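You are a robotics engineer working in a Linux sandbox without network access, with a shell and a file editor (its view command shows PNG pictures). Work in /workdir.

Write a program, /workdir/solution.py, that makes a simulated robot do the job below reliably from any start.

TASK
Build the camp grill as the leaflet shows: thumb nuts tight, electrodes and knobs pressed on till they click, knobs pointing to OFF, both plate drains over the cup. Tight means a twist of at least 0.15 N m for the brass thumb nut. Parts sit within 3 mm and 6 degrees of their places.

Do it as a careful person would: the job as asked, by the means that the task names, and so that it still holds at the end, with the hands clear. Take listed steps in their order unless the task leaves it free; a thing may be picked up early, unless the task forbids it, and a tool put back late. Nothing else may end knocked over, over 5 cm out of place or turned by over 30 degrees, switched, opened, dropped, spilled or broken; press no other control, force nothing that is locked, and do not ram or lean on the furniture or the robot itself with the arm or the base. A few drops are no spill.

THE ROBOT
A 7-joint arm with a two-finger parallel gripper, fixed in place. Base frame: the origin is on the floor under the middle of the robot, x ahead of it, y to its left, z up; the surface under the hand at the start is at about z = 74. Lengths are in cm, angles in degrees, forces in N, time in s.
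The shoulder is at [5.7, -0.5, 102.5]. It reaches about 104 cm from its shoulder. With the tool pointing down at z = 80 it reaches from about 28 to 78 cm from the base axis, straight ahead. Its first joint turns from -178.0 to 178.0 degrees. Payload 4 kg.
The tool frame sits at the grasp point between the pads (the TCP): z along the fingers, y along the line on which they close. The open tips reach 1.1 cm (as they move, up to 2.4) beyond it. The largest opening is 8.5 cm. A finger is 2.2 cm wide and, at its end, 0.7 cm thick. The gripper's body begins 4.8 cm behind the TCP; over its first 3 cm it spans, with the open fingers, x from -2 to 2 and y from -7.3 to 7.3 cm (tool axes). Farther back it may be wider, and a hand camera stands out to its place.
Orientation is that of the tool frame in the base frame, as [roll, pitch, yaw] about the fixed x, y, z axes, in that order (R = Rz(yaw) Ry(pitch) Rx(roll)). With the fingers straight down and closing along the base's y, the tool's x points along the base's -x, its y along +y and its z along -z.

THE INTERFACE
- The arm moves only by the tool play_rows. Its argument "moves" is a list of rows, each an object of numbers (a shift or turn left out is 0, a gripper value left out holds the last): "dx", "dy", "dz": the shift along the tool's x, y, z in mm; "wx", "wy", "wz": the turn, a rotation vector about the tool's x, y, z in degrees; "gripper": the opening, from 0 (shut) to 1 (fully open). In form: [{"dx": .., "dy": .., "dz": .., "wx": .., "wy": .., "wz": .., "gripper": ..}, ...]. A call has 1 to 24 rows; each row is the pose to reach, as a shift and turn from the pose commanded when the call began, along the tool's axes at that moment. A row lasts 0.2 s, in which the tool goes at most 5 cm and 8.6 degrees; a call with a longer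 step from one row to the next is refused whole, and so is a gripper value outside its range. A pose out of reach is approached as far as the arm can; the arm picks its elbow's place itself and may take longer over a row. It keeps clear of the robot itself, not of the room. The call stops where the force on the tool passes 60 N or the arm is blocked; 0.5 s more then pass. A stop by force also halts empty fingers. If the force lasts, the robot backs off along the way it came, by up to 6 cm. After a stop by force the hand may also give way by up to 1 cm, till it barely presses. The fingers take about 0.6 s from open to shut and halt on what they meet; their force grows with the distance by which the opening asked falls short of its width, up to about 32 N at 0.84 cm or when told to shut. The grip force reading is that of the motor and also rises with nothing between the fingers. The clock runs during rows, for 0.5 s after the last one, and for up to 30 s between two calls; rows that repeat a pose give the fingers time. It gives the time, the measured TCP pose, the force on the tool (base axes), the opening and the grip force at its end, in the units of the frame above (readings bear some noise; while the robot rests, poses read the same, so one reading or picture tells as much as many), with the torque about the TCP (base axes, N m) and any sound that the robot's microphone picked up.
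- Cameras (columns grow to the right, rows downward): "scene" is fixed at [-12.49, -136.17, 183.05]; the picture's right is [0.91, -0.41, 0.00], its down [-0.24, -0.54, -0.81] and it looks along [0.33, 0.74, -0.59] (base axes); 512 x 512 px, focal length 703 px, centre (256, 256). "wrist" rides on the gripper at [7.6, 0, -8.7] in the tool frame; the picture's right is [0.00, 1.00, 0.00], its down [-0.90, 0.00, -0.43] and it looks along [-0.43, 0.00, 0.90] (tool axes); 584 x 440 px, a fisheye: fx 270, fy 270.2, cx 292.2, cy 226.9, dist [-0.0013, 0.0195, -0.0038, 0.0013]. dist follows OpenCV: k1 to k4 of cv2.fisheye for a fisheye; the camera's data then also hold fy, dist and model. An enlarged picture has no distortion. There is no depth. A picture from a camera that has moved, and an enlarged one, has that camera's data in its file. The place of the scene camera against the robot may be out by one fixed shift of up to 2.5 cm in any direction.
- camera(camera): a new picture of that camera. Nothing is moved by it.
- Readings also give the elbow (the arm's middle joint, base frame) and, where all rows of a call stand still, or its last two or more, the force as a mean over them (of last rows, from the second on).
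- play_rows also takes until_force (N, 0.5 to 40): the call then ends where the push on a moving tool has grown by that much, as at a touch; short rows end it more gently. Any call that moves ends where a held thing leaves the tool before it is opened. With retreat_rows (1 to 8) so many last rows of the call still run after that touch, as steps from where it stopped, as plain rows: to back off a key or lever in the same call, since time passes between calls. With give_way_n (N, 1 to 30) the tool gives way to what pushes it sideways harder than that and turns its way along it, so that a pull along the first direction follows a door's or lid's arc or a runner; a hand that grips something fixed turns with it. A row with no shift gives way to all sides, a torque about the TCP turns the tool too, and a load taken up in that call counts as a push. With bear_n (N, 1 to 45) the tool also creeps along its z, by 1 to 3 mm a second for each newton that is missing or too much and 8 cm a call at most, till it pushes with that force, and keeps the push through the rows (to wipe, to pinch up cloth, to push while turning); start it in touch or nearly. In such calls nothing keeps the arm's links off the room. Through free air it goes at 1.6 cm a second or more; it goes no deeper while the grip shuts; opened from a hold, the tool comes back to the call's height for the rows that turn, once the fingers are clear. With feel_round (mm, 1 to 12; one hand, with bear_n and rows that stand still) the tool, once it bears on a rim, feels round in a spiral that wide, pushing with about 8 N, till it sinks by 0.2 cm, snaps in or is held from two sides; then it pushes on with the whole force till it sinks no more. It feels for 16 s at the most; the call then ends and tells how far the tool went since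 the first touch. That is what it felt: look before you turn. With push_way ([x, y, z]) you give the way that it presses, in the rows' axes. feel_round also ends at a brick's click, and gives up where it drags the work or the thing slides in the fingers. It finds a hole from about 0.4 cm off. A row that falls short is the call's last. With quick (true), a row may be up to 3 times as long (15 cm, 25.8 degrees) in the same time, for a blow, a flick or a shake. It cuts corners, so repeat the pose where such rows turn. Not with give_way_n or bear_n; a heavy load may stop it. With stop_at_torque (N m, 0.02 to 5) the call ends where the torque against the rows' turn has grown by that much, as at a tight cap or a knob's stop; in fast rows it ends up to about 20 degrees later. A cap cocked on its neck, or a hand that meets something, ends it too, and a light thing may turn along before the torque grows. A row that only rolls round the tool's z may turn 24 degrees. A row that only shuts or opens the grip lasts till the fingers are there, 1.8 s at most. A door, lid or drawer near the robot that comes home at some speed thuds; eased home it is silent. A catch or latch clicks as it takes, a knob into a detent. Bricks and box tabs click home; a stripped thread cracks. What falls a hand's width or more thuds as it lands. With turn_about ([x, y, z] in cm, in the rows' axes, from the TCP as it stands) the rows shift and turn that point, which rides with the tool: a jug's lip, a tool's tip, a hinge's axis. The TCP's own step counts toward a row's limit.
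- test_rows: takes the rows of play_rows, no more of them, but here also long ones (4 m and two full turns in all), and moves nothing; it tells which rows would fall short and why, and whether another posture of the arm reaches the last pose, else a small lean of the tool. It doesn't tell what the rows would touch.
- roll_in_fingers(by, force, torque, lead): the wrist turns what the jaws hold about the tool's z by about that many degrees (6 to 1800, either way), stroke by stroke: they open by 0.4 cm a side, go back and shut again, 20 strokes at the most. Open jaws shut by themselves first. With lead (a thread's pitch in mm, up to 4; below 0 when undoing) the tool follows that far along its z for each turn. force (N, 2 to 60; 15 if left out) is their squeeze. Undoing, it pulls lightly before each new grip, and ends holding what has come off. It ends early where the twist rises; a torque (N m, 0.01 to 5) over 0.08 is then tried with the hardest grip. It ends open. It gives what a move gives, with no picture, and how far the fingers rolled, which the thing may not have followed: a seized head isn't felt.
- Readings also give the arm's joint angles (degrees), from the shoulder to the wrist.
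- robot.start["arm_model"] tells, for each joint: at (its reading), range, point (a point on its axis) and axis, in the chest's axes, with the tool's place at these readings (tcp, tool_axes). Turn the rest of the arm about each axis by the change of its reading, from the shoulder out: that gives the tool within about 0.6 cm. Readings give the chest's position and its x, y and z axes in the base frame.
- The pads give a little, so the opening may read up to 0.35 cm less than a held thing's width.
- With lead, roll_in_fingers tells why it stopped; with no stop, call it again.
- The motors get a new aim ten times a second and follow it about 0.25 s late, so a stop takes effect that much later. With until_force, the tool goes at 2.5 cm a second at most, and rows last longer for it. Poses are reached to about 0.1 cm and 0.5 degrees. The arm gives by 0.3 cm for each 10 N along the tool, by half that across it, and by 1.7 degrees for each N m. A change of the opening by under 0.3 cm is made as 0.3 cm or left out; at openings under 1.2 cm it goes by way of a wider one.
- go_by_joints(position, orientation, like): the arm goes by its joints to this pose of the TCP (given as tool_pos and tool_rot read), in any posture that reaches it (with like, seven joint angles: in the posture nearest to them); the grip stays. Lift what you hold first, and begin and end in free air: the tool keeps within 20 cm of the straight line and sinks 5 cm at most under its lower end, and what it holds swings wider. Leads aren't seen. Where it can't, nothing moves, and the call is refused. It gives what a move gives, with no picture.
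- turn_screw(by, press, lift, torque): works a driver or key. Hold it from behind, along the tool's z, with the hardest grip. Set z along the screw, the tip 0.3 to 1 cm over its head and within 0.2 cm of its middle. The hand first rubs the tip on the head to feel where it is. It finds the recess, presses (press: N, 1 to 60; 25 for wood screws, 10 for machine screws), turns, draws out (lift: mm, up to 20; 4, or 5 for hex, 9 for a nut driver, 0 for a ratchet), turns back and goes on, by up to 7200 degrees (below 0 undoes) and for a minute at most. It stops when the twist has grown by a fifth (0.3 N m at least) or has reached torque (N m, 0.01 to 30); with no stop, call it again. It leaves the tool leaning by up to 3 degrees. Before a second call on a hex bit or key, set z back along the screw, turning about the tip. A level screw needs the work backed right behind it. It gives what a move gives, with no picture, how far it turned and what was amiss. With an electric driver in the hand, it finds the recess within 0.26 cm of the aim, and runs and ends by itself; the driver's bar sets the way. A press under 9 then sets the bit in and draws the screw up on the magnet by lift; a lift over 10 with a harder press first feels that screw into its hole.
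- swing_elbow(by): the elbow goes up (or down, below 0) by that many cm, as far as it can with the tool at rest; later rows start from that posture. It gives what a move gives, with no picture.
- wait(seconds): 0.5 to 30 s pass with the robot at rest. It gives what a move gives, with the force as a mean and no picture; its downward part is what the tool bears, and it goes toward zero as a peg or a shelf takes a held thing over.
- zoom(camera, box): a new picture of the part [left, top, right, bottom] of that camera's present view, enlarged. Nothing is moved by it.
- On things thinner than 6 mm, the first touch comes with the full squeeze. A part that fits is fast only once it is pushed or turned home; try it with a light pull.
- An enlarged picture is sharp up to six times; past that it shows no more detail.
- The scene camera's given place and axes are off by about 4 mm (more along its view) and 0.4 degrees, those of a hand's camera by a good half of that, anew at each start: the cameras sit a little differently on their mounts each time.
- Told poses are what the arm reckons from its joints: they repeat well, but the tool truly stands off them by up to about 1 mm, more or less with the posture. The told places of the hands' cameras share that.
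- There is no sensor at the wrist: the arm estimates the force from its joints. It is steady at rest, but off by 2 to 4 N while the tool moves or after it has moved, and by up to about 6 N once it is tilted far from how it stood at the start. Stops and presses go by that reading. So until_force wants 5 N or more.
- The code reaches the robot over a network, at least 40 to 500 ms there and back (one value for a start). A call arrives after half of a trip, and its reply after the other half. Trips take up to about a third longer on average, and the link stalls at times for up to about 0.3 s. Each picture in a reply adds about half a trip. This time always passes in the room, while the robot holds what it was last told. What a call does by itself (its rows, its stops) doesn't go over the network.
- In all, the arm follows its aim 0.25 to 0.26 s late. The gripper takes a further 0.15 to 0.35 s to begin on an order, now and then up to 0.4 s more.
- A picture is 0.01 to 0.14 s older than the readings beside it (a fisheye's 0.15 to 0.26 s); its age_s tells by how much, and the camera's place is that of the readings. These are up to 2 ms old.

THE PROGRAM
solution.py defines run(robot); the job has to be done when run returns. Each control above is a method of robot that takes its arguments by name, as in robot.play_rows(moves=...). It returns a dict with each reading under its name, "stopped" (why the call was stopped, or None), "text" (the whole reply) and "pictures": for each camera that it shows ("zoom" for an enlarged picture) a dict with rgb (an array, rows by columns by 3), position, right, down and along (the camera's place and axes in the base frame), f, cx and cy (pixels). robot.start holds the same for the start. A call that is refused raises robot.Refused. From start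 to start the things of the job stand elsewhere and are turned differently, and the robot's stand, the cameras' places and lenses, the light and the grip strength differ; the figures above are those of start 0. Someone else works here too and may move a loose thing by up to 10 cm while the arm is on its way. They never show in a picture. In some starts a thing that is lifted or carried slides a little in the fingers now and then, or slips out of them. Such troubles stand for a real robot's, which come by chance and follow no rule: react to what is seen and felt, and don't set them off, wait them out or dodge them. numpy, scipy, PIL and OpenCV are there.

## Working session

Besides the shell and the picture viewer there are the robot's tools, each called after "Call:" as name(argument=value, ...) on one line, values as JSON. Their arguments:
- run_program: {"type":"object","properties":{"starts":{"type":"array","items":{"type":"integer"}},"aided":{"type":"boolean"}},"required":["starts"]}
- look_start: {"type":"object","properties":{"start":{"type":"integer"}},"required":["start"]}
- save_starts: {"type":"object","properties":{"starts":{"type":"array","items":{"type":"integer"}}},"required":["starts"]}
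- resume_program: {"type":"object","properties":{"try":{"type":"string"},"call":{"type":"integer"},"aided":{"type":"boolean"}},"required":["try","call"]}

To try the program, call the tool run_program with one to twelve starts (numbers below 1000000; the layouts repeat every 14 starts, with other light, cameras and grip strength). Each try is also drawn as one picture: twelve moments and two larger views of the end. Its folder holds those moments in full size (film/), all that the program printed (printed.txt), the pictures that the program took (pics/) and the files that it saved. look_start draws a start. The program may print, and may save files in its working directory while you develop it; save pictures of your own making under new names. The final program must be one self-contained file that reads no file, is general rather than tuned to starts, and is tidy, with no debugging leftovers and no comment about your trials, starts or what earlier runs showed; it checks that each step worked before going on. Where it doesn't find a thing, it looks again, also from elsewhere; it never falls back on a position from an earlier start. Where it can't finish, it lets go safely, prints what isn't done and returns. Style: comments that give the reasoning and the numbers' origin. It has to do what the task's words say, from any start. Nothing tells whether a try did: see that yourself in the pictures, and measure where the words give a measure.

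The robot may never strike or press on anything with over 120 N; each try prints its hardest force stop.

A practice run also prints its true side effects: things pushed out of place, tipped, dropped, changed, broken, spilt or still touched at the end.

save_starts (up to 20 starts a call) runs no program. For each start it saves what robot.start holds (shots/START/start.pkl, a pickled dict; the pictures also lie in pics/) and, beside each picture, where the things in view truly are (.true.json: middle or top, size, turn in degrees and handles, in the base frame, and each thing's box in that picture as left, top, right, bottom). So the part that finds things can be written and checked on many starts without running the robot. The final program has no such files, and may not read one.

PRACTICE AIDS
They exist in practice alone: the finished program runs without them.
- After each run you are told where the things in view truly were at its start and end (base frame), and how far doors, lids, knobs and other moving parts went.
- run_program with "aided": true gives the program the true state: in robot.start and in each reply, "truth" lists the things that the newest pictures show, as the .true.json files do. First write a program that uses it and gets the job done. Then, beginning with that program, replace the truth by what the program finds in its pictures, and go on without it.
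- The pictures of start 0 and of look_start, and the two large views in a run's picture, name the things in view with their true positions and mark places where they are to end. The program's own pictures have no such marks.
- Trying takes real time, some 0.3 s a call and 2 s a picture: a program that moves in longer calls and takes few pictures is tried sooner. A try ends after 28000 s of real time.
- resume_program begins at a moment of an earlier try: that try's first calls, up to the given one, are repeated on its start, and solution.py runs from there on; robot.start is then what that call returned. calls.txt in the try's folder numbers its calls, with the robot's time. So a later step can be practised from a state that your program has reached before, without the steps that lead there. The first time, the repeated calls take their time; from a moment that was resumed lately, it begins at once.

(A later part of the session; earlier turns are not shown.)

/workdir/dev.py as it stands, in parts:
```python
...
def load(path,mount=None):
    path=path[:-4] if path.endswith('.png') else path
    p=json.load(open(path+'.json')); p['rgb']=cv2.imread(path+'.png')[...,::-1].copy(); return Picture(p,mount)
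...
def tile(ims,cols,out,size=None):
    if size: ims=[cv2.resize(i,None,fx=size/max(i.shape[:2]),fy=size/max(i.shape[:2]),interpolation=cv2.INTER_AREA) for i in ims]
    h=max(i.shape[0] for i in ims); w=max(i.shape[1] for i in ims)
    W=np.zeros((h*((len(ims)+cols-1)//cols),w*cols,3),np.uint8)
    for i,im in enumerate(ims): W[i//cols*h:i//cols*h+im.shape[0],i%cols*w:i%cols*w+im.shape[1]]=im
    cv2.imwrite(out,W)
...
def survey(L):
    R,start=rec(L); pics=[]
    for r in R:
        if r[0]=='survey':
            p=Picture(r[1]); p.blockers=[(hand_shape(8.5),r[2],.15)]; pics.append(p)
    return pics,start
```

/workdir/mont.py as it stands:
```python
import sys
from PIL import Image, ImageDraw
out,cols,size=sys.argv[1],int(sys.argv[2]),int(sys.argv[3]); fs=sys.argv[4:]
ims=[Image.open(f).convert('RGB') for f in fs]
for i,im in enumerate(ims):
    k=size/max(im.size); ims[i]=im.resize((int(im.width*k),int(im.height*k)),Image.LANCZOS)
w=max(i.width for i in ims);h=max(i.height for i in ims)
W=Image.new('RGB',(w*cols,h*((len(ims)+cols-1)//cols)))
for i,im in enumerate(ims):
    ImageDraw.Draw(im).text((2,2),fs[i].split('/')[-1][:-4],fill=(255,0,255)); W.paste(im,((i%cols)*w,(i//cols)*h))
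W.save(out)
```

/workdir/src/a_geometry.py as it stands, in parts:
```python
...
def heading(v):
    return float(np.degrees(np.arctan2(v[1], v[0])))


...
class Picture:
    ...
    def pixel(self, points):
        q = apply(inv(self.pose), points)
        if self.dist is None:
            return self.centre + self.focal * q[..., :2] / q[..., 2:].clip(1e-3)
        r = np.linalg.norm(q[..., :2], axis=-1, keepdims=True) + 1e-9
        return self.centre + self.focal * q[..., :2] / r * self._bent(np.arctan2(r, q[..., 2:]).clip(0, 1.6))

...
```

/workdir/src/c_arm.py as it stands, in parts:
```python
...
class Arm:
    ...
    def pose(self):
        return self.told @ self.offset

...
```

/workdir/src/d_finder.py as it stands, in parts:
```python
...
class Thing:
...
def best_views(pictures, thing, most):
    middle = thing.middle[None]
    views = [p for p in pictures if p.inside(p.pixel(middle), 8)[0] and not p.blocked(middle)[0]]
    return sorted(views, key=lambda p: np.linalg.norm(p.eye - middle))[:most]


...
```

```bash
cd /workdir; cat src/g_job.py; cat harness.py; cat solution.py; cat dev.py; cat tplan.py
```

```text
# ---------------------------------------------------------------- the job

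def calibrate(shape, T, pictures):
    """Finds the wrist camera's error on its mount, along with the pose of a shape seen with the hand turned several ways."""
    freedom = np.diag([0.3, 0.3, 0.3, 0, 0, 1])[[0, 1, 2, 5]]
    spread = np.r_[np.ones(4), [0.15] * 3, [0.2] * 3]  # the mount is off by some 2.5 mm and 0.25 degrees in all
    mount, so_far = np.eye(4), np.zeros(10)
    for width in (6, 4, 2.5, 1.6, 1.3, 1.3):
        pivot = apply(T, shape.middle)
        found = [Edges(shape, T, picture, 0.5, 1500) for picture in pictures]
        jacobians = [np.c_[e.motion(pivot) @ freedom.T, -e.motion(e.picture.eye) @ in_axes(e.picture.pose, np.eye(6)).T] for e in found]
        step, _ = settle(found, jacobians, spread, 0 * spread, so_far, (width, width, 0.8 * width, 0.8 * width))
        so_far += step
        T, mount = moved(T, step[:4] @ freedom, pivot), mount @ moved(np.eye(4), step[4:], np.zeros(3))
        for picture in pictures:
            picture.mount = mount
    return T, mount


def around(point, radius):
    return point + radius * np.array(list(itertools.product((-1, 1), repeat=3)))


def offset(A, B, point=(0, 0, 0)):
    """How far two poses differ: cm at a point of the thing, and degrees."""
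    return float(np.linalg.norm(apply(A, point) - apply(B, point))), float(np.linalg.norm(rotvec(inv(A) @ B)))


KIT = {'box': 1, 'leaflet': 1, 'plate': 2, 'guards': 1, 'tent': 2, 'knob': 2, 'burner': 2, 'cup': 1, 'block': 1, 'nut': 2, 'electrode': 2}


class Job:
    def __init__(self, robot):
        self.arm = Arm(robot)
        self.model = self.arm.model
        self.world = self.box = None
        self.held = self.in_hand = None

    # ---- getting about

    def load(self):
        return None if self.held is None else apply(self.in_hand, thing_cloud(self.held.kind))

    def hover(self, T, opening, least=HOVER):
        """The pose over T at which the hand and its load are 1.5 cm clear of all that is below."""
        points = np.r_[WRIST_CLOUD, finger_cloud(round(opening, 1)), np.zeros((0, 3)) if self.held is None else self.load()]
        return shifted(T, EZ * max(least, min(14, 1.6 - self.world.relief(self.held).above(apply(T, points), 1.6))))

    def travel(self, T, opening=None):
        width = max(self.arm.width, opening or 0)
        path = route(self.model, self.world.relief(self.held), self.arm.pose, T, width, self.load())
        self.arm.follow(path, 1.0 if self.held is None else 0.7, opening)

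    def swing(self, polar):
        """A move high over the table, for use while it is not yet known what stands on it."""
        self.arm.follow([self.model.from_polar(v) for v in np.linspace(self.model.polar(self.arm.pose), polar, 40)])

    def look(self, points=None, without=None):
        """A wrist picture that knows what may hide the thing looked at."""
        picture = self.arm.look(points)
        if self.held:
            self.held.pose = self.arm.pose @ self.in_hand
        picture.blockers += [(thing.shape, thing.pose, 0.03) for thing in self.world.things
                             if thing is not without and np.linalg.norm((thing.middle - picture.eye)[:2]) < 20 + thing.shape.radius]
        return picture

    # ---- the first look round

    def survey(self):
        arm, start = self.arm, self.arm.robot.start
        pictures = [Picture(data) for data in start['pictures'].values()]
        first = Overview(pictures, (-40, -100), (110, 100), TABLE, wood_colour(pictures[:1])).candidates('box', 1)
        here = self.model.polar(arm.pose)
        middle = heading(first[0][1][:3, 3] - self.model.column) if first else here[0]
        arm.reset(self.model.from_polar([here[0], 42, TABLE + 36, 0, 0, 110 * np.sign(start['joint angles'][6])]))
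        pictures = []
        for i, bearing in enumerate(np.linspace(-63, 63, 8) * (1 if here[0] < middle else -1)):
            # By turns the camera looks at the near and at the far half of the table.
            self.swing([middle + bearing, *((38, TABLE + 33, 0, 0), (52, TABLE + 33, 0, -25))[i % 2], 0])
            pictures.append(arm.look())
        wood = wood_colour(pictures)
        box = recognise(Overview(pictures, (-40, -100), (110, 100), TABLE, wood), 'box', 1)[0][1][0]
        box.pose = fit(box.shape, box.pose, best_views(pictures, box, 4), np.diag([0.4, 0.4, 0.8, 0, 0, 1])[[0, 1, 2, 5]])[0]
        self.calibrate(box)
        for picture in pictures:
            picture.mount = arm.mount
        self.world, self.box = World(box.pose[2, 3], wood), box
        overview = Overview(pictures, (-40, -100), (120, 110), self.world.level, wood)
        overview.keep_to_table()
        self.world.bare = overview.bare_places()
        for look, count in KIT.items():
            for _, things in [(1, [box])] if look == 'box' else recognise(overview, look, count):
                for thing in things:
                    self.world.things.append(thing)
                    overview.remove(thing.shape, thing.pose)
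                    for picture in pictures:
                        picture.blockers.append((thing.shape, thing.pose, 0))

    def calibrate(self, box):
        arm, middle, pictures = self.arm, apply(box.pose, (0, 0, 5)), []
        bearing = heading(middle - self.model.column)
        for turn, lean in ((-120, 0), (0, -25), (120, 0), (0, 0)):
            R = rot(EZ, bearing) @ rot(EY, lean) @ hand_down(turn)
            eye = middle - (36 if lean else 33) * R @ rot(EY, -12) @ EZ  # 12 degrees off the tool's axis is the middle of the free view
            self.swing(self.model.polar(pose(R, eye - R @ arm.camera[:3, 3])))
            pictures.append(arm.look(box.corners))
        box.pose = fit(box.shape, box.pose, pictures, on_table(0.3, 1))[0]
        box.pose, arm.mount = calibrate(box.shape, box.pose, pictures)
        # The pads stand about 1 mm off the told pose, and it is they that have to meet the parts.
        arm.grip(3.0)
        pads = pads_shape(arm.width)
        picture = arm.look(apply(arm.pose, pads.corners))
        picture.blockers = []
        T, shown, _ = fit(pads, arm.pose, [picture], np.diag([0.2, 0.2, 0.2, 0, 0, 0])[:3], keep=lambda p: (p[:, 0] > 0.6) | (abs(p[:, 1]) < 1.75))
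        if shown > 0.3:
            arm.offset = inv(arm.told) @ T
        log('mount', arm.mount[:3, 3], rotvec(arm.mount), 'pads', arm.offset[:3, 3], shown, 'box', box.pose[:3, 3], heading(box.pose[:3, 0]))

    # ---- taking

    def inspect(self, thing):
        """Looks closely at a thing where it is thought to rest, and corrects its pose. False if it is not there."""
        picture = self.look(thing.corners if thing.shape.radius > 4 else around(thing.middle, thing.shape.radius + 0.2), thing)
        T, shown, _ = fit(thing.shape, thing.pose, [picture], thing.freedom(0.3, 8 if thing.shape.radius < 3 else 2))
        log('inspect', thing.kind, offset(T, thing.pose), shown)
        if shown > 0.25:
            thing.pose = T
        return shown > 0.25

    def take(self, thing, goal):
        """Picks a thing up for the first move toward its goal; returns where it is to be set down."""
        arm = self.arm
        for _ in range(5):
            grasp, thing.pose, place, target = plan(self.world, self.model, thing, goal)[1][0]
            planned = thing.pose
            log('take', thing.kind, GRASPS[thing.kind].index(grasp), self.model.polar(planned @ grasp.pose), '->', self.model.polar(target @ grasp.pose))
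            self.travel(self.hover(planned @ grasp.pose, FULL_OPENING), FULL_OPENING)
            if not self.inspect(thing):
                raise Trouble('not there')
            shift, turn = offset(thing.pose, planned)
            if shift > 1.5 or turn > 20:
                continue
            T = thing.pose @ grasp.pose
            arm.go(shifted(T, EZ * (arm.pose[2, 3] - T[2, 3])), opening=grasp.gap)
            arm.go(shifted(T, EZ * 2.5))
            short = arm.touch(T)
            log('short', short, (arm.pose - T)[:3, 3], arm.force)
            arm.grip(0)
            log('width', arm.width, arm.reply['gripper_force'], arm.force)
            if abs(arm.width + 0.15 - grasp.width) > 0.5:
                raise Trouble('missed')
            arm.holding, self.held, self.in_hand = grasp.width, thing, inv(grasp.pose)
            arm.go(self.hover(T, grasp.width, 3), 0.4)
            return grasp, place, target

    # ---- bringing

    def weigh_up(self):
        """Measures how the held thing sits in the fingers: it may have slid along the pads, or turned between them."""
        thing, arm = self.held, self.arm
        T = arm.pose @ self.in_hand
        picture = self.look(apply(T, thing.shape.corners), thing)
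        sigmas = {'burner': (4, 3, 0.5), 'nut': (1, 3, 6), 'flat plate': (3, 2, 0.5), 'ribbed plate': (3, 2, 0.5)}.get(thing.kind, (1, 3, 0.7))
        freedom = in_axes(arm.pose, np.diag([0.2, 0.05, 0.12, *sigmas]))
        T, shown, left = fit(thing.shape, T, [picture], freedom, apply(arm.pose, (0, 0, tip(arm.holding) - 0.6)))
        change = inv(arm.pose) @ T @ inv(self.in_hand)
        log('in hand', apply(change, (0, 0, 1.7)) - (0, 0, 1.7), rotvec(change), shown, left)
        self.in_hand = inv(arm.pose) @ T

    def sight(self, base, target):
        """Measures the box or the block afresh round a place on it, from where the hand is now; returns the place."""
        picture = self.look(around(target[:3, 3], 3.5), base)
        T, shown, left = fit(base.shape, base.pose, [picture], np.diag([0.15, 0.15, 0.05, 0, 0, 0.15])[[0, 1, 2, 5]], target[:3, 3])
        log('sight', (T @ inv(base.pose) @ target - target)[:3, 3], rotvec(inv(base.pose) @ T)[2], shown, left)
        return T @ inv(base.pose) @ target

    def tool_for(self, target):
        return target @ inv(self.in_hand)

    def let_go(self, grasp):
        arm, thing = self.arm, self.held
        thing.pose = arm.pose @ self.in_hand
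        self.held = None
        arm.grip(grasp.width + 0.7)
        arm.go(shifted(arm.pose, 2 * EZ), 0.3)
        arm.go(self.hover(arm.pose, FULL_OPENING, 3))

    def bring(self, grasp, place, target):
        arm, thing = self.arm, self.held
        self.travel(self.hover(self.tool_for(target), grasp.width, 4))
        self.weigh_up()
        if place.final:
            arm.go(shifted(self.tool_for(target), EZ * (ENTRY[thing.kind] + 0.7)), 0.6)
            target = self.sight(self.box, target)
            self.mate(grasp, target)
        else:
            arm.go(shifted(self.tool_for(target), EZ), 0.6)
            log('down', arm.touch(shifted(self.tool_for(target), -0.05 * EZ), 5, 0.25), arm.force)
            self.let_go(grasp)
            thing.pose = target

    def mate(self, grasp, target):
        arm, thing = self.arm, self.held
        T = self.tool_for(target)
        arm.go(shifted(T, EZ * (ENTRY[thing.kind] + 0.3)), 0.3)
        log('aim', (arm.pose - T)[:3, 3], rotvec(arm.pose @ inv(T)), arm.force)
        short = arm.touch(shifted(T, -DEEPER.get(thing.kind, 0.3) * EZ), 6, 0.25)
        log('mate', (arm.pose - T)[:3, 3], brief(arm))
        if thing.kind == 'nut':
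            self.screw_on(target)
        if thing.kind in ('electrode', 'knob'):
            arm.look(around(target[:3, 3], 2.5))
            for force in (6, 10, 14, 20):
                arm.touch(shifted(T, -1.5 * EZ), force, 0.1)
                log('press', (arm.pose - T)[:3, 3], brief(arm))
                if 'click' in arm.reply['text']:
                    break
            arm.look(around(target[:3, 3], 2.5))
        self.let_go(grasp)
        thing.pose, thing.placed = target, True
        self.check(thing)

    def check(self, thing):
        picture = self.look(thing.corners if thing.shape.radius > 4 else around(thing.middle, thing.shape.radius + 1.5), thing)
        T, shown, left = fit(thing.shape, thing.pose, [picture], np.diag([0.2, 0.2, 0.3, 3, 3, 3]))
        log('check', thing.kind, (inv(thing.pose) @ T)[:3, 3], rotvec(inv(thing.pose) @ T), shown, left)

    def screw_on(self, target):
        arm = self.arm
        arm.holding = False
        at = self.model.polar(shifted(pose(arm.pose[:3, :3], target[:3, 3]), (arm.pose - target)[2, 3] * EZ))
        at[3:5] = 0

        def stroke(to, pace, sink):
            start = at.copy()
            at[5], at[2] = to, at[2] - sink * (start[5] - to) / 360
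            return [self.model.from_polar(v) for v in np.linspace(start, at, int(abs(to - start[5]) / pace) + 2)]

        for _ in range(14):
            reply = arm.play(stroke(-120, 20, 0.08), 0, stop_at_torque=0.2)
            log('stroke', brief(arm))
            at[5] = self.model.polar(arm.pose)[5]
            if reply['stopped']:
                arm.grip(3.2)
                log('open', brief(arm))
                break
            arm.play(stroke(120, 20, 0), 3.2)

    def step(self, kind, T):
        goal = Place(self.box.pose @ T, True)
        thing = min((t for t in self.world.all(kind) if not t.placed), key=lambda t: np.linalg.norm(t.middle - self.model.column))
        while not thing.placed:
            self.bring(*self.take(thing, goal))


TABLE = 74.0
# How far over its place a part first meets the box.
ENTRY = {'burner': 1.6, 'nut': 1.2, 'electrode': 1.3, 'tent': 0.6, 'knob': 1.7, 'cup': 2.4, 'flat plate': 0.8, 'ribbed plate': 0.8,
         'back guard': 2.7, 'side guard': 2.7}
DEEPER = {'knob': 1.0, 'cup': 1.2, 'back guard': 1.0, 'side guard': 1.0}
import sys; sys.path.insert(0,'/workdir')
import dev, pickle, time, traceback, os, cv2, numpy as np
G=vars(dev)
class Proxy:
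    def __init__(s,r,n=0): s.r=r; s.n=n; s.start=r.start; s.Refused=r.Refused
    def __getattr__(s,k):
        f=getattr(s.r,k)
        def g(**a):
            s.n+=1; r=f(**a)
            if k not in('zoom','camera'): open('replies.txt','a').write(f"[{s.n}] {k} {len(a.get('moves',()))} { {x:y for x,y in a.items() if x!='moves'} } {line(r)}\n")
            return r
        return g
P=None
def fmt(x):
    if isinstance(x,(float,np.floating)): return f'{x:.2f}'
    if isinstance(x,(tuple,list,np.ndarray)): return '('+' '.join(fmt(y) for y in x)+')'
    return str(x)
def log(*a): print(f'[{P.n}]',*map(fmt,a),flush=True)
G['log']=log
_fit=G['fit']; LAST={}
def fit(shape,T,pictures,*a,**k):
    r=_fit(shape,T,pictures,*a,**k)
    if len(pictures)==1 and pictures[0].dist is None:
        name=[n for n,s in dev.SHAPES.items() if s is shape]; LAST[P.n]=LAST.get(P.n,0)+1
        cv2.imwrite(f'o{P.n:04d}_{LAST[P.n]}_{(name+["x"])[0].replace(" ","")}.jpg',dev.overlay(pictures[0],[(shape,r[0])],1,.7,k.get('keep')))
    return r
G['fit']=fit
def save(job,name):
    r=job.arm.robot; job.arm.robot=None
    shapes=[t.shape for t in job.world.things]
    for t in job.world.things: t.shape=None
    pickle.dump((P.n,job),open(f'ck_{name}.pkl','wb'))
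    for t,s in zip(job.world.things,shapes): t.shape=s
    job.arm.robot=r; print(f'== checkpoint {name} call {P.n} clock {job.arm.reply["clock"]}',flush=True)
def restore(robot,path):
    n,job=pickle.load(open('/workdir/runs/'+path,'rb'))
    for t in job.world.things: t.shape=dev.SHAPES[t.kind]
    P.n=n; job.arm.robot=P
    return job
def begin(robot):
    global P
    P=Proxy(robot); return P
def brief(arm): return line(arm.reply)
def line(r):
    extra=[l[:110].replace('the force on the tool changed by as much as was asked; the commanded pose now lies on the row','F') for l in r['text'].split('\n') if not l.split(':')[0] in ('clock','tool_pos','tool_rot','ft_force','ft_torque','grip_width','gripper_force','joint angles','elbow','chest position','chest axes','mean force') and not l.startswith('joints allow')]
    return ' '.join(map(fmt,(r['clock'],r['tool_pos'],r['tool_rot'],'F',r['ft_force'],'T',r['ft_torque'],'w',r['grip_width'],'J',np.round(r['joint angles']).astype(int),extra)))
G['brief']=brief
import sys; sys.path.insert(0,'/workdir')
import harness as H
from dev import *
import dev
log=H.log; brief=H.brief
def sag(job,thing,tag):
    arm=job.arm
    T = arm.pose @ job.in_hand
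    picture = job.look(apply(T, thing.shape.corners), thing)
    T, shown, left = dev.fit(thing.shape, T, [picture], in_axes(arm.pose, np.diag([0.2, 0.1, 0.2, 3,3,0.5])), apply(arm.pose, (0, 0, tip(arm.holding) - 0.2)))
    job.in_hand=inv(arm.pose)@T
    ch=job.in_hand@job.g.pose
    log(tag,apply(ch,(0,0,1.7))-(0,0,1.7),rotvec(ch),shown,brief(arm)[:100])
def run(robot):
    H.begin(robot); job=H.restore(robot,'012_start2/ck_survey.pkl'); arm=job.arm; arm.read(robot.start)
    thing=job.world.all('ribbed plate')[0]
    for lean,y in ((0,0.6),(15,-0.5)):
        g=job.g=Grasp((0,y,1.3),90,lean,5.34,1.12,5.75)
        job.travel(job.hover(thing.pose@g.pose,FULL_OPENING),FULL_OPENING); job.inspect(thing)
        T=thing.pose@g.pose
        arm.go(shifted(T, EZ * 4),opening=5.75);arm.go(shifted(T, EZ * 1))
        log('short',arm.touch(shifted(T,-.3*EZ),5,.25)-.3,brief(arm)[:100])
        arm.go(shifted(arm.pose,0.1*EZ)); T=arm.pose
        arm.grip(0); log('grip',brief(arm)[:100])
        arm.holding,job.held,job.in_hand=5.34,thing,inv(T)@thing.pose
        arm.go(shifted(T,2*EZ),0.3); sag(job,thing,'h2')
        arm.go(shifted(T,8*EZ+5*EX),0.7); arm.go(shifted(T,8*EZ),0.7); sag(job,thing,'moved')
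        arm.go(shifted(T,3*EZ),0.3);arm.go(shifted(T,0.05*EZ),0.1)
        job.let_go(g)
    # the rack
    g=job.world.all('back guard')[0]; mid=job.world.all('side guard')[0].pose[:3,3]+EZ
    views=[]
    for h,d in ((45,0),(-110,0),(-20,5),(110,0)):
        R=rot(EZ,heading(mid-job.model.column))@hand_down(h)
        T=pose(R,mid+13*EZ-d*R[:,0]-3*towards(heading(mid-job.model.column)))
        try: job.travel(T,FULL_OPENING)
        except Trouble as e: print(e); continue
        views.append(arm.look(around(mid+2*EZ,7)))
    for p in views: p._slopes=None; p.blockers=[]
    pickle.dump((views,[(t.kind,t.pose) for t in job.world.things]),open('rack.pkl','wb'))
import json, sys, os, glob, pickle
sys.path.insert(0,'/workdir/src')
for _f in sorted(glob.glob('/workdir/src/[a-y]_*.py')): exec(compile(open(_f).read(),_f,'exec'))
np.set_printoptions(precision=3,suppress=True,linewidth=170)
def load(path,mount=None):
    path=path[:-4] if path.endswith('.png') else path
    p=json.load(open(path+'.json')); p['rgb']=cv2.imread(path+'.png')[...,::-1].copy(); return Picture(p,mount)
def zooms(run,mount=None): return {int(f.split('/')[-1].split('_')[0]):load(f,mount) for f in sorted(glob.glob(f'/workdir/runs/{run}/pics/*zoom.png'))}
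def overlay(pic,items,k=1,gamma=1.0,keep=None):
    im=(255*(pic.rgb/255.)**gamma).astype(np.uint8)[...,::-1].copy()
    if k!=1: im=cv2.resize(im,None,fx=k,fy=k,interpolation=cv2.INTER_CUBIC)
    for shape,T in items:
        e=Edges(shape,T,pic,0,5000,keep)
        for (u,v),s in zip(e.pixels,e.support()):
            cv2.circle(im,(int(((u+.5)*k-.5)*16),int(((v+.5)*k-.5)*16)),12,(0,255,0) if s>.4 else (255,0,255),-1,cv2.LINE_AA,4)
    return im
def tile(ims,cols,out,size=None):
    if size: ims=[cv2.resize(i,None,fx=size/max(i.shape[:2]),fy=size/max(i.shape[:2]),interpolation=cv2.INTER_AREA) for i in ims]
    h=max(i.shape[0] for i in ims); w=max(i.shape[1] for i in ims)
    W=np.zeros((h*((len(ims)+cols-1)//cols),w*cols,3),np.uint8)
    for i,im in enumerate(ims): W[i//cols*h:i//cols*h+im.shape[0],i%cols*w:i%cols*w+im.shape[1]]=im
    cv2.imwrite(out,W)
def fit_params(build,params,T,pics,free,freedom,cal=None,rounds=6,reach=0.35,sig=0.2,verbose=True,pic_slack=0.0):
    """params dict; free names; freedom rows for the pose; cal: sigma vector(6) for the mount or None"""
    params=dict(params); freedom=np.asarray(freedom,float).reshape(-1,6); mount=pics[0].mount.copy()
    n=len(free); m=len(freedom); c=0 if cal is None else 6
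    spread=np.r_[np.full(n,sig),np.ones(m),cal if c else []]; so_far=np.zeros(len(spread))
    for it in range(rounds):
        S=build(params); D=[(build({**params,k:params[k]+0.01},S.counts).points-S.points)/0.01 for k in free]
        pivot=apply(T,S.middle)
        found=[Edges(S,T,p,reach,1500) for p in pics]; found=[e for e in found if len(e.index)]
        Js=[]
        for e in found:
            J=[np.array([((d[e.index]@T[:3,:3].T)*e.pull).sum(1) for d in D]).reshape(n,len(e.index)).T, e.motion(pivot)@freedom.T]
            if c:
                C=e.picture.pose; M=-e.motion(C[:3,3]); J.append(np.c_[M[:,:3]@C[:3,:3],M[:,3:]@C[:3,:3]])
            Js.append(np.concatenate(J,1))
        w=max(1.3,reach*found[0].scale*0.6*0.6**it)
        step,cov=settle(found,Js,spread,0*spread,so_far*0.3,(w,w,w*.8,w*.8,max(1.2,w*.7)))
        so_far+=step
        for k,s in zip(free,step): params[k]+=s
        T=moved(T,step[n:n+m]@freedom,pivot)
        if c:
            mount=mount@moved(np.eye(4),step[-6:],np.zeros(3))
            for p in pics: p.mount=mount
        if verbose: print(it,round(w,1),round(support(found),3),end=' | ')
    sd=np.sqrt(np.diag(cov))
    if verbose:
        print(); print(', '.join(f'{k}={params[k]:.3f}({s:.3f})' for k,s in zip(free,sd)))
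        print('pose',T[:3,3],heading(T[:3,0]),rotvec(T),'mount',mount[:3,3],rotvec(mount))
    return params,T,mount
def rec(L):
    f=glob.glob(f'/workdir/runs/0[01][09]_start{L+14}/rec.pkl')[0]
    R,start=pickle.load(open(f,'rb')); return R,start
def survey(L):
    R,start=rec(L); pics=[]
    for r in R:
        if r[0]=='survey':
            p=Picture(r[1]); p.blockers=[(hand_shape(8.5),r[2],.15)]; pics.append(p)
    return pics,start
from dev import *
import time
for L in map(int,sys.argv[1:]):
    R,start=rec(L); K=Kinematics(start); Wl,bare,level=pickle.load(open(f'world{L}.pkl','rb')); t0=time.time()
    W=World(level,None); W.bare=bare; W.things=[Thing(*x) for x in Wl]; B=W.all('box')[0].pose; print(L,len(bare),end=' ')
    for kind,T in STEPS:
        th=min([t for t in W.all(kind) if not t.placed],key=lambda t:np.linalg.norm(t.middle-K.column))
        try:
            c,ch=plan(W,K,th,Place(B@T,True)); print(f'{kind[:3]} {c:.0f}:'+'>'.join(str(GRASPS[kind].index(m[0]))+('h' if m[2].hole else '') for m in ch),end=' ')
        except Trouble as e: print('[',kind,'FAIL', 'take' if 'take' in str(e) else 'put',']',end=' ')
        th.pose=B@T; th.placed=True
    print(round(time.time()-t0))
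```

View /workdir/start0/pics/000_scene.png

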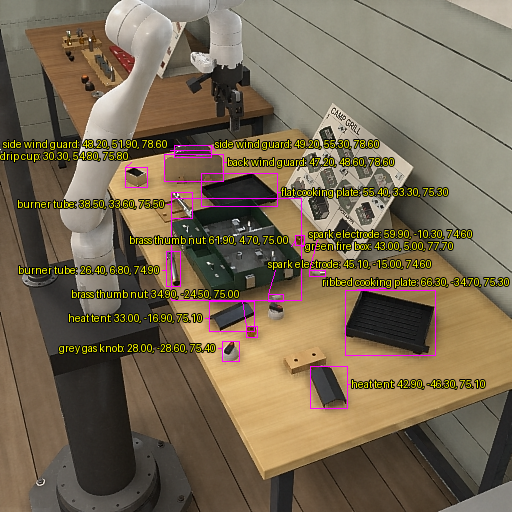

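```bash
cd /workdir; cat tmap.py; ls pics | head -50; ls runs/020_start2 runs/020_start2/pics runs/007_start2/pics; cat shots/3/pics/000_scene.true.json | head -c 5000
```

```text
from dev import *
ims=[]
for L in map(int,sys.argv[1:]):
    Wl,bare,level=pickle.load(open(f'world{L}.pkl','rb')); k=4
    im=np.full((150*k,115*k,3),255,np.uint8)
    c=np.mean([T[:2,3] for _,T in Wl],0)
    def px(p): return np.c_[(p[:,0]+12)*k,(c[1]+75-p[:,1])*k].astype(np.int32)
    for p in px(bare): cv2.circle(im,tuple(p.tolist()),1,(150,220,150),-1)
    for r in (25,72.5): cv2.polylines(im,[px(circle(6,0,0,r,90))],True,(0,0,255))
    for kind,T in Wl:
        for s in SHAPES[kind].solids: cv2.polylines(im,[cv2.convexHull(px(apply(T,s.corners)))],True,(0,0,0))
        cv2.putText(im,kind[:4],tuple(px(T[None,:3,3])[0].tolist()),0,.4,(255,0,0))
    cv2.putText(im,f'L{L}',(5,20),0,.7,(0,0,0)); ims.append(im)
tile(ims,4,'pics/m1.png')
all_scene0.png
all_scene1.png
all_wrist0.png
all_wrist1.png
leaf1.png
leaf2.png
m1.png
m2.png
m3.png
m4.png
runs/007_start2/pics:
000_scene.json
000_scene.png
000_wrist.json
000_wrist.png
007_zoom.json
007_zoom.png
008_zoom.json
008_zoom.png
009_zoom.json
009_zoom.png
013_zoom.json
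013_zoom.png
014_zoom.json
014_zoom.png
015_zoom.json
015_zoom.png
019_zoom.json
019_zoom.png
020_zoom.json
020_zoom.png
021_zoom.json
021_zoom.png
025_zoom.json
025_zoom.png
026_zoom.json
026_zoom.png
027_zoom.json
027_zoom.png
031_zoom.json
031_zoom.png
032_zoom.json
032_zoom.png
033_zoom.json
033_zoom.png
038_zoom.json
038_zoom.png
039_zoom.json
039_zoom.png
043_zoom.json
043_zoom.png
044_zoom.json
044_zoom.png
048_zoom.json
048_zoom.png
049_zoom.json
049_zoom.png
055_zoom.json
055_zoom.png
059_zoom.json
059_zoom.png
063_zoom.json
063_zoom.png
069_zoom.json
069_zoom.png
073_zoom.json
073_zoom.png
077_zoom.json
077_zoom.png
081_zoom.json
081_zoom.png
086_zoom.json
086_zoom.png
087_zoom.json
087_zoom.png
091_zoom.json
091_zoom.png
092_zoom.json
092_zoom.png
096_zoom.json
096_zoom.png
097_zoom.json
097_zoom.png
100_zoom.json
100_zoom.png
101_zoom.json
101_zoom.png
106_zoom.json
106_zoom.png
107_zoom.json
107_zoom.png
111_zoom.json
111_zoom.png
112_zoom.json
112_zoom.png
116_zoom.json
116_zoom.png
117_zoom.json
117_zoom.png
120_zoom.json
120_zoom.png
121_zoom.json
121_zoom.png
125_zoom.json
125_zoom.png
126_zoom.json
126_zoom.png
130_zoom.json
130_zoom.png
131_zoom.json
131_zoom.png
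135_zoom.json
135_zoom.png
136_zoom.json
136_zoom.png
140_zoom.json
140_zoom.png
141_zoom.json
141_zoom.png

runs/020_start2:
calls.txt
film
film.png
o0030_1_ribbedplate.jpg
pics
printed.txt
replies.txt
solution.py

runs/020_start2/pics:
038_zoom.json
038_zoom.png
040_zoom.json
040_zoom.png
{"time_s": 0.0, "things": [{"name": "green fire box", "centre": [43.6, 23.7, 77.7], "size": [33.1, 25.0, 7.5], "yaw": -93.0, "tilt": 0, "foot_top_z": [74.0, 81.5], "box": [201, 177, 377, 309]}, {"name": "burner tube", "centre": [33.8, 53.9, 75.5], "size": [2.2, 14.2, 1.8], "yaw": 173.0, "tilt": 4, "foot_top_z": [74.5, 76.5], "box": [180, 323, 248, 367]}, {"name": "heat tent", "centre": [30.9, 1.1, 75.1], "size": [4.8, 9.7, 2.2], "yaw": -96.0, "tilt": 0, "foot_top_z": [74.0, 76.1], "box": [369, 214, 415, 245]}, {"name": "flat cooking plate", "centre": [56.0, 52.1, 75.3], "size": [15.1, 19.0, 2.7], "yaw": -103.0, "tilt": 0, "foot_top_z": [74.0, 76.7], "box": [102, 239, 203, 322]}, {"name": "burner tube", "centre": [24.7, 25.5, 74.9], "size": [2.2, 14.2, 1.8], "yaw": -14.0, "tilt": 0, "foot_top_z": [74.0, 75.8], "box": [318, 277, 378, 310]}, {"name": "heat tent", "centre": [29.7, -9.0, 75.1], "size": [4.8, 9.7, 2.2], "yaw": -68.0, "tilt": 0, "foot_top_z": [74.0, 76.1], "box": [397, 202, 441, 225]}, {"name": "ribbed cooking plate", "centre": [49.0, -4.2, 75.3], "size": [15.1, 19.0, 2.7], "yaw": -96.0, "tilt": 0, "foot_top_z": [74.0, 76.7], "box": [301, 158, 390, 213]}, {"name": "side wind guard", "centre": [38.5, 78.4, 78.6], "size": [11.6, 0.3, 8.0], "yaw": -17.0, "tilt": 3, "foot_top_z": [74.6, 82.6], "box": [67, 363, 97, 440]}, {"name": "side wind guard", "centre": [37.5, 75.1, 78.6], "size": [11.6, 0.3, 8.0], "yaw": -17.0, "tilt": 3, "foot_top_z": [74.6, 82.6], "box": [88, 355, 118, 431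]}, {"name": "back wind guard", "centre": [36.4, 71.8, 78.6], "size": [17.8, 0.3, 8.0], "yaw": -17.0, "tilt": 3, "foot_top_z": [74.6, 82.6], "box": [104, 335, 145, 437]}, {"name": "drip cup", "centre": [25.9, 62.2, 75.8], "size": [5.6, 3.8, 3.6], "yaw": 167.0, "tilt": 0, "foot_top_z": [74.0, 77.6], "box": [190, 374, 227, 419]}, {"name": "brass thumb nut", "centre": [63.3, 9.9, 75.0], "size": [2.4, 2.1, 2.0], "yaw": -58.0, "tilt": 0, "foot_top_z": [74.0, 76.0], "box": [264, 182, 273, 192]}, {"name": "spark electrode", "centre": [25.2, -18.8, 74.6], "size": [1.3, 1.3, 3.3], "yaw": -135.0, "tilt": 90, "foot_top_z": [74.0, 75.3], "box": [448, 202, 463, 207]}, {"name": "grey gas knob", "centre": [43.7, -32.2, 75.4], "size": [3.8, 3.8, 2.8], "yaw": 123.0, "tilt": 0, "foot_top_z": [74.0, 76.8], "box": [415, 149, 430, 163]}, {"name": "brass thumb nut", "centre": [50.2, -17.8, 75.0], "size": [2.4, 2.1, 2.0], "yaw": 152.0, "tilt": 0, "foot_top_z": [74.0, 76.0], "box": [368, 161, 378, 171]}, {"name": "spark electrode", "centre": [71.0, -2.3, 74.6], "size": [1.3, 1.3, 3.3], "yaw": 93.0, "tilt": 90, "foot_top_z": [74.0, 75.3], "box": [275, 156, 285, 163]}]}
```

```bash
cd /workdir; python tmap.py 0 3 6 12 2 5 13 10; python - <<'E'
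from dev import *
# rack crops from the survey of L3, L12, L2
ims=[]
for L in (3,12,2,5):
    pics,start=survey(L); Wl,bare,level=pickle.load(open(f'world{L}.pkl','rb'))
    g=[Thing(*x) for x in Wl if 'guard' in x[0]]
    print(L,[(t.kind,t.pose[:3,3].round(1),round(heading(t.pose[:3,0]))) for t in g])
    for p in best_views(pics,g[1],2):
        px=p.pixel(np.concatenate([t.corners for t in g])); lo=(px.min(0)-25).clip(0).astype(int); hi=(px.max(0)+25).astype(int)
        ims.append(cv2.resize(p.rgb[lo[1]:hi[1],lo[0]:hi[0],::-1],None,fx=3,fy=3,interpolation=cv2.INTER_CUBIC))
tile(ims,4,'pics/m2.png',420)
E
```

```text
3 [('back guard', array([36.4, 71.6, 74.4]), -17), ('side guard', array([38.7, 77. , 74.5]), -18), ('side guard', array([38.4, 78.3, 74.4]), -17)]
12 [('back guard', array([48.7, 70.2, 74.5]), -24), ('side guard', array([51.5, 75. , 74.6]), -24), ('side guard', array([51.4, 76.4, 74.5]), -24)]
2 [('back guard', array([50.5, 51.2, 74.5]), 26), ('side guard', array([49.2, 53.6, 74.5]), 25), ('side guard', array([47.5, 57.4, 74.5]), 26)]
5 [('back guard', array([15.4, 70.1, 74.4]), 27), ('side guard', array([14.1, 72.8, 74.5]), 27), ('side guard', array([12.2, 76.2, 74.4]), 28)]
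```

View /workdir/pics/m1.png

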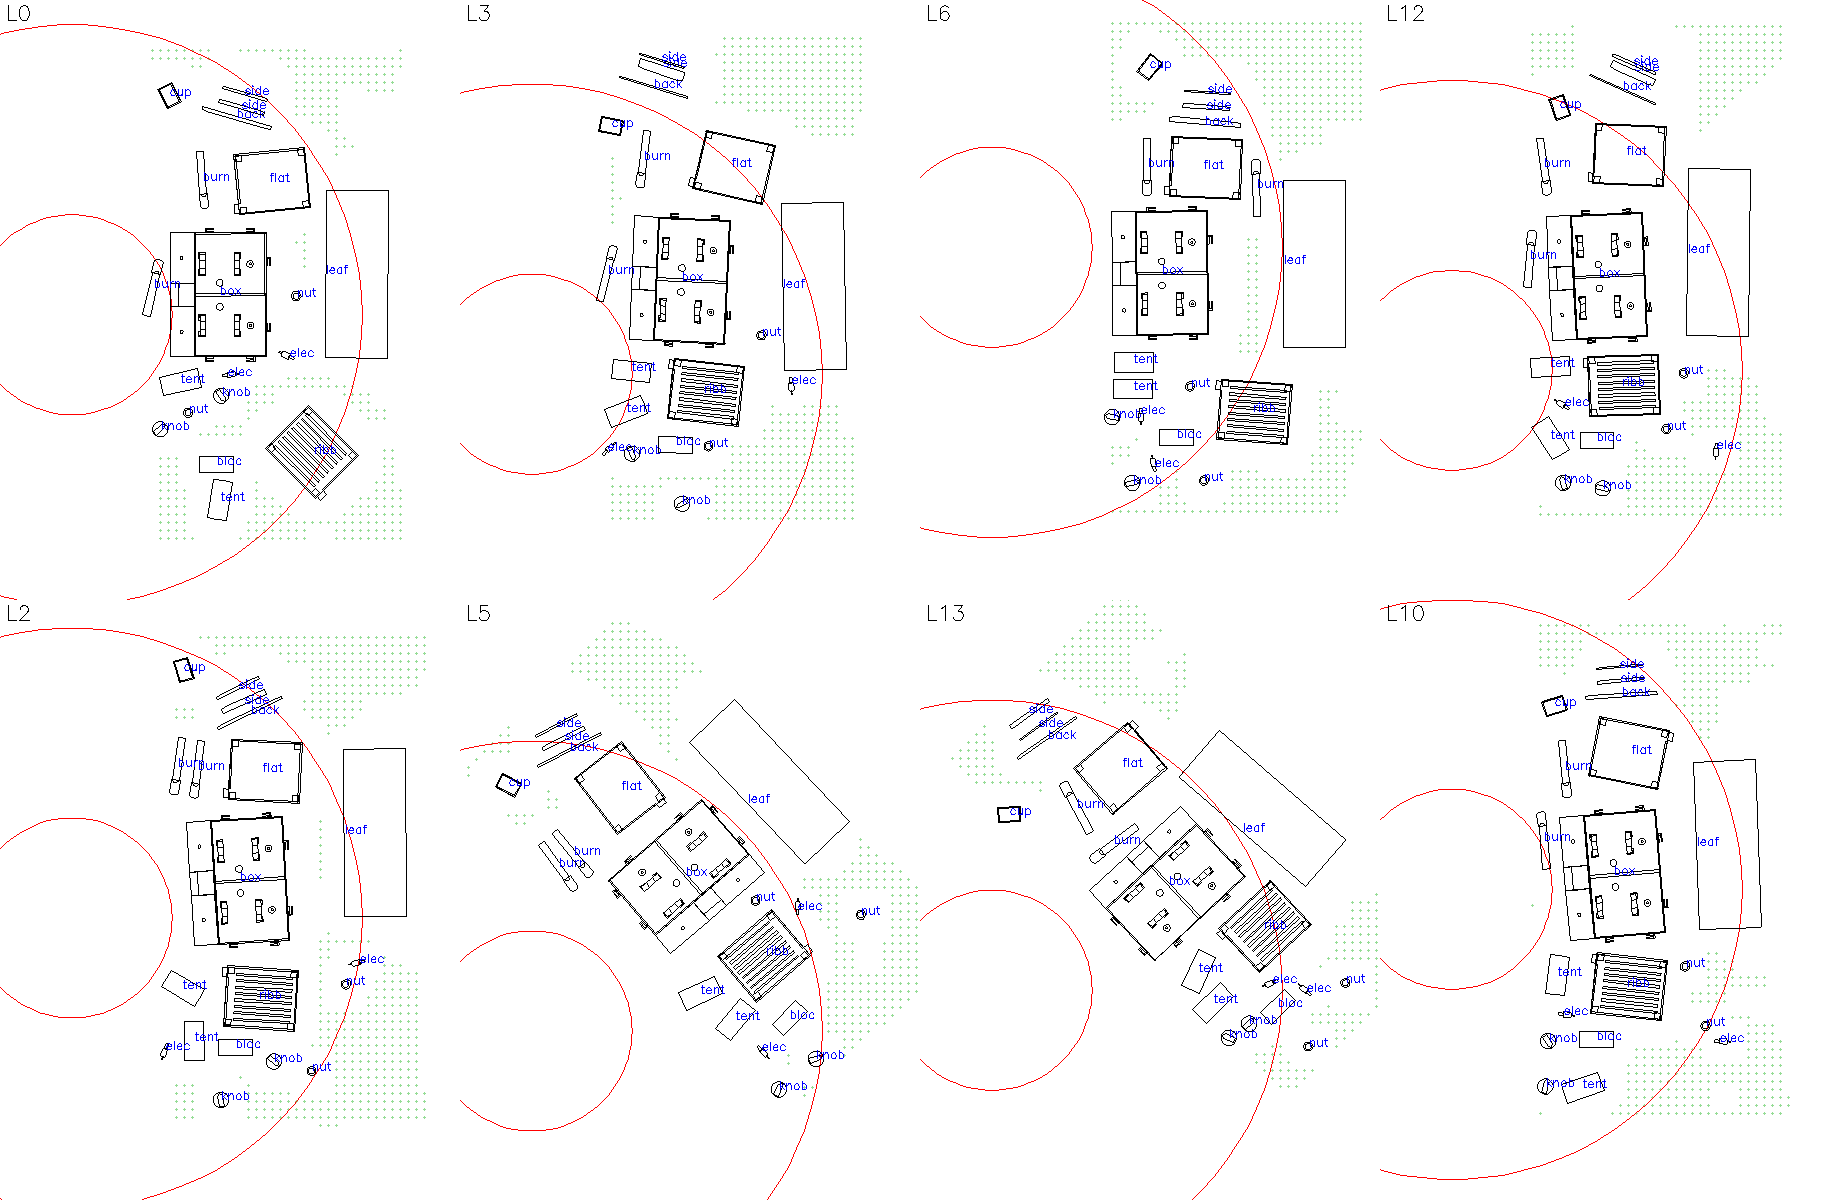

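View /workdir/pics/m2.png

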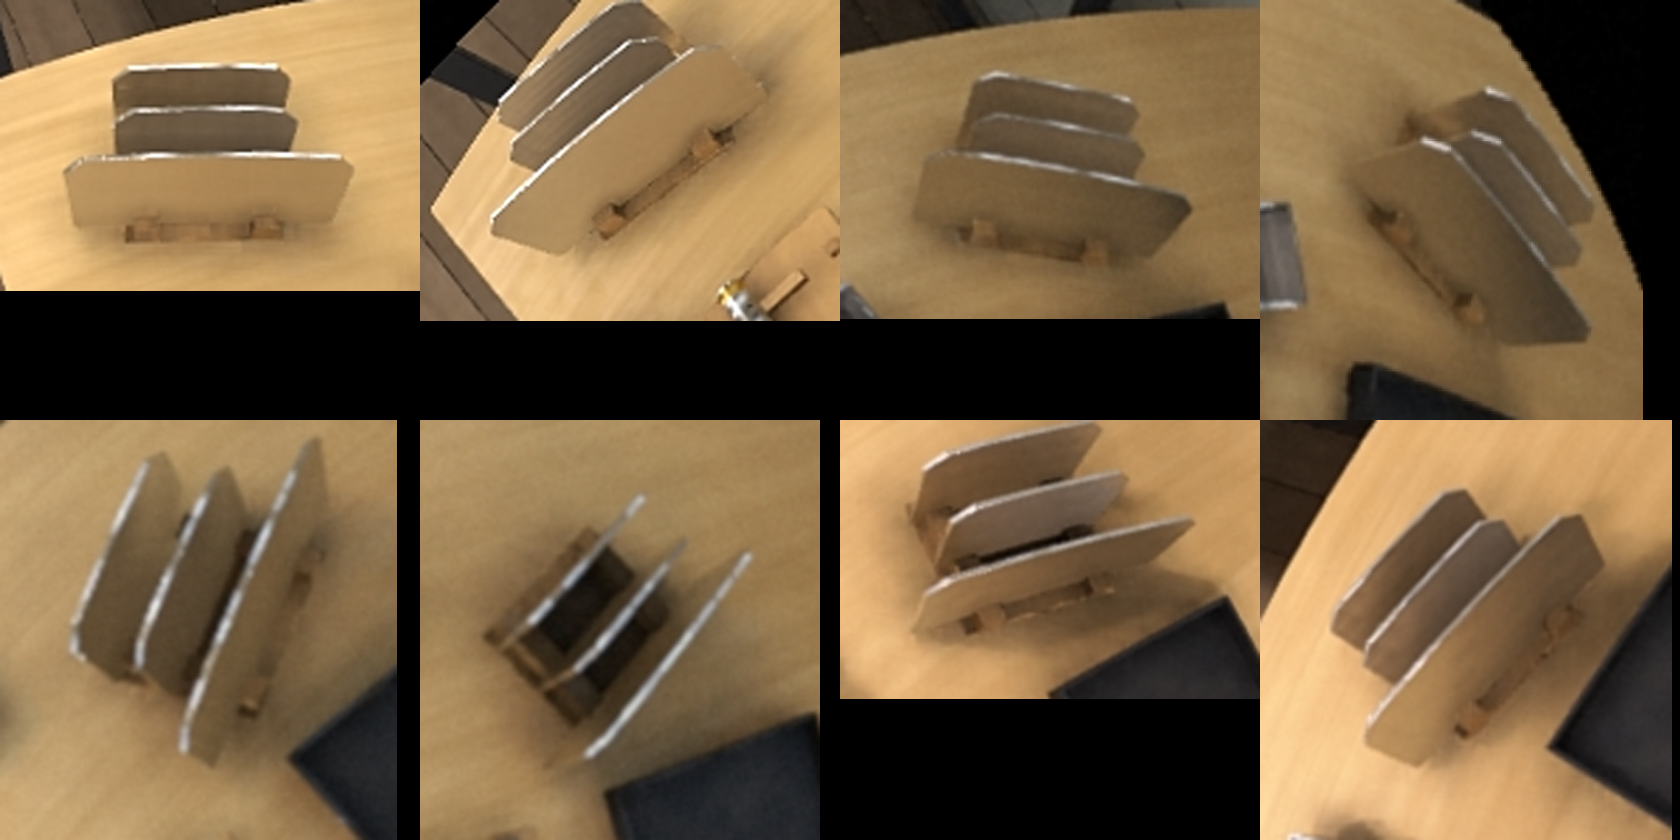

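```bash
cd /workdir; cut -c1-230 runs/020_start2/replies.txt; cut -c1-200 runs/020_start2/printed.txt | head; python mont.py pics/m1.png 3 600 runs/020_start2/o0030_1_ribbedplate.jpg runs/020_start2/pics/038_zoom.png runs/020_start2/pics/040_zoom.png
```

```text
[29] play_rows 14 {} 58.40 (53.43 -20.11 84.12) (179.80 -0.10 -3.90) F (1.60 2.60 0.70) T (-0.56 0.27 0.03) w 8.48 J (-14 40 15 90 -12 52 29) ()
[31] play_rows 3 {} 60.40 (53.36 -20.20 81.18) (-179.90 0.10 -3.90) F (0.60 3.80 0.40) T (-0.64 0.15 0.13) w 5.80 J (-14 43 14 91 -13 48 30) ()
[32] play_rows 3 {} 61.80 (53.31 -20.17 78.25) (-179.90 0.00 -3.90) F (1.10 1.60 -0.70) T (-0.32 0.17 -0.04) w 5.80 J (-15 46 14 92 -14 44 31) ()
[33] play_rows 6 {'until_force': 5} 63.80 (53.30 -20.14 77.42) (-180.00 0.10 -3.90) F (1.00 2.30 0.40) T (-0.36 0.18 0.08) w 5.80 J (-14 46 14 92 -15 43 32) (stopped in row 6: the force on the tool changed by as much as was asked;
[34] play_rows 2 {} 65.00 (53.32 -20.18 77.53) (-179.90 0.00 -3.90) F (1.50 1.70 -1.50) T (-0.34 0.27 0.08) w 5.80 J (-14 46 14 92 -15 44 32) ()
[35] play_rows 1 {} 66.60 (53.47 -20.17 77.87) (179.90 -0.20 -3.50) F (1.70 1.10 4.50) T (-0.26 0.23 0.01) w 0.00 J (-14 46 14 92 -15 44 32) ()
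[36] play_rows 4 {} 67.80 (53.14 -20.08 79.12) (-179.70 0.20 -4.00) F (1.40 0.90 -3.00) T (-0.19 0.21 0.00) w 0.00 J (-14 45 15 92 -15 46 32) (stopped in row 3: the held thing left the tool; the commanded pose is now the measured 
[30] inspect ribbed plate (0.08 0.37) 0.52
[33] short 0.23 63.80 (53.30 -20.14 77.42) (-180.00 0.10 -3.90) F (1.00 2.30 0.40) T (-0.36 0.18 0.08) w 5.80 J (-14
[35] grip 66.60 (53.47 -20.17 77.87) (179.90 -0.20 -3.50) F (1.70 1.10 4.50) T (-0.26 0.23 0.01) w 0.00 J (-14
Traceback (most recent call last):
  File "solution.py", line 26, in run
    arm.go(shifted(T,2*EZ),0.3); sag(job,thing,'h2')
```

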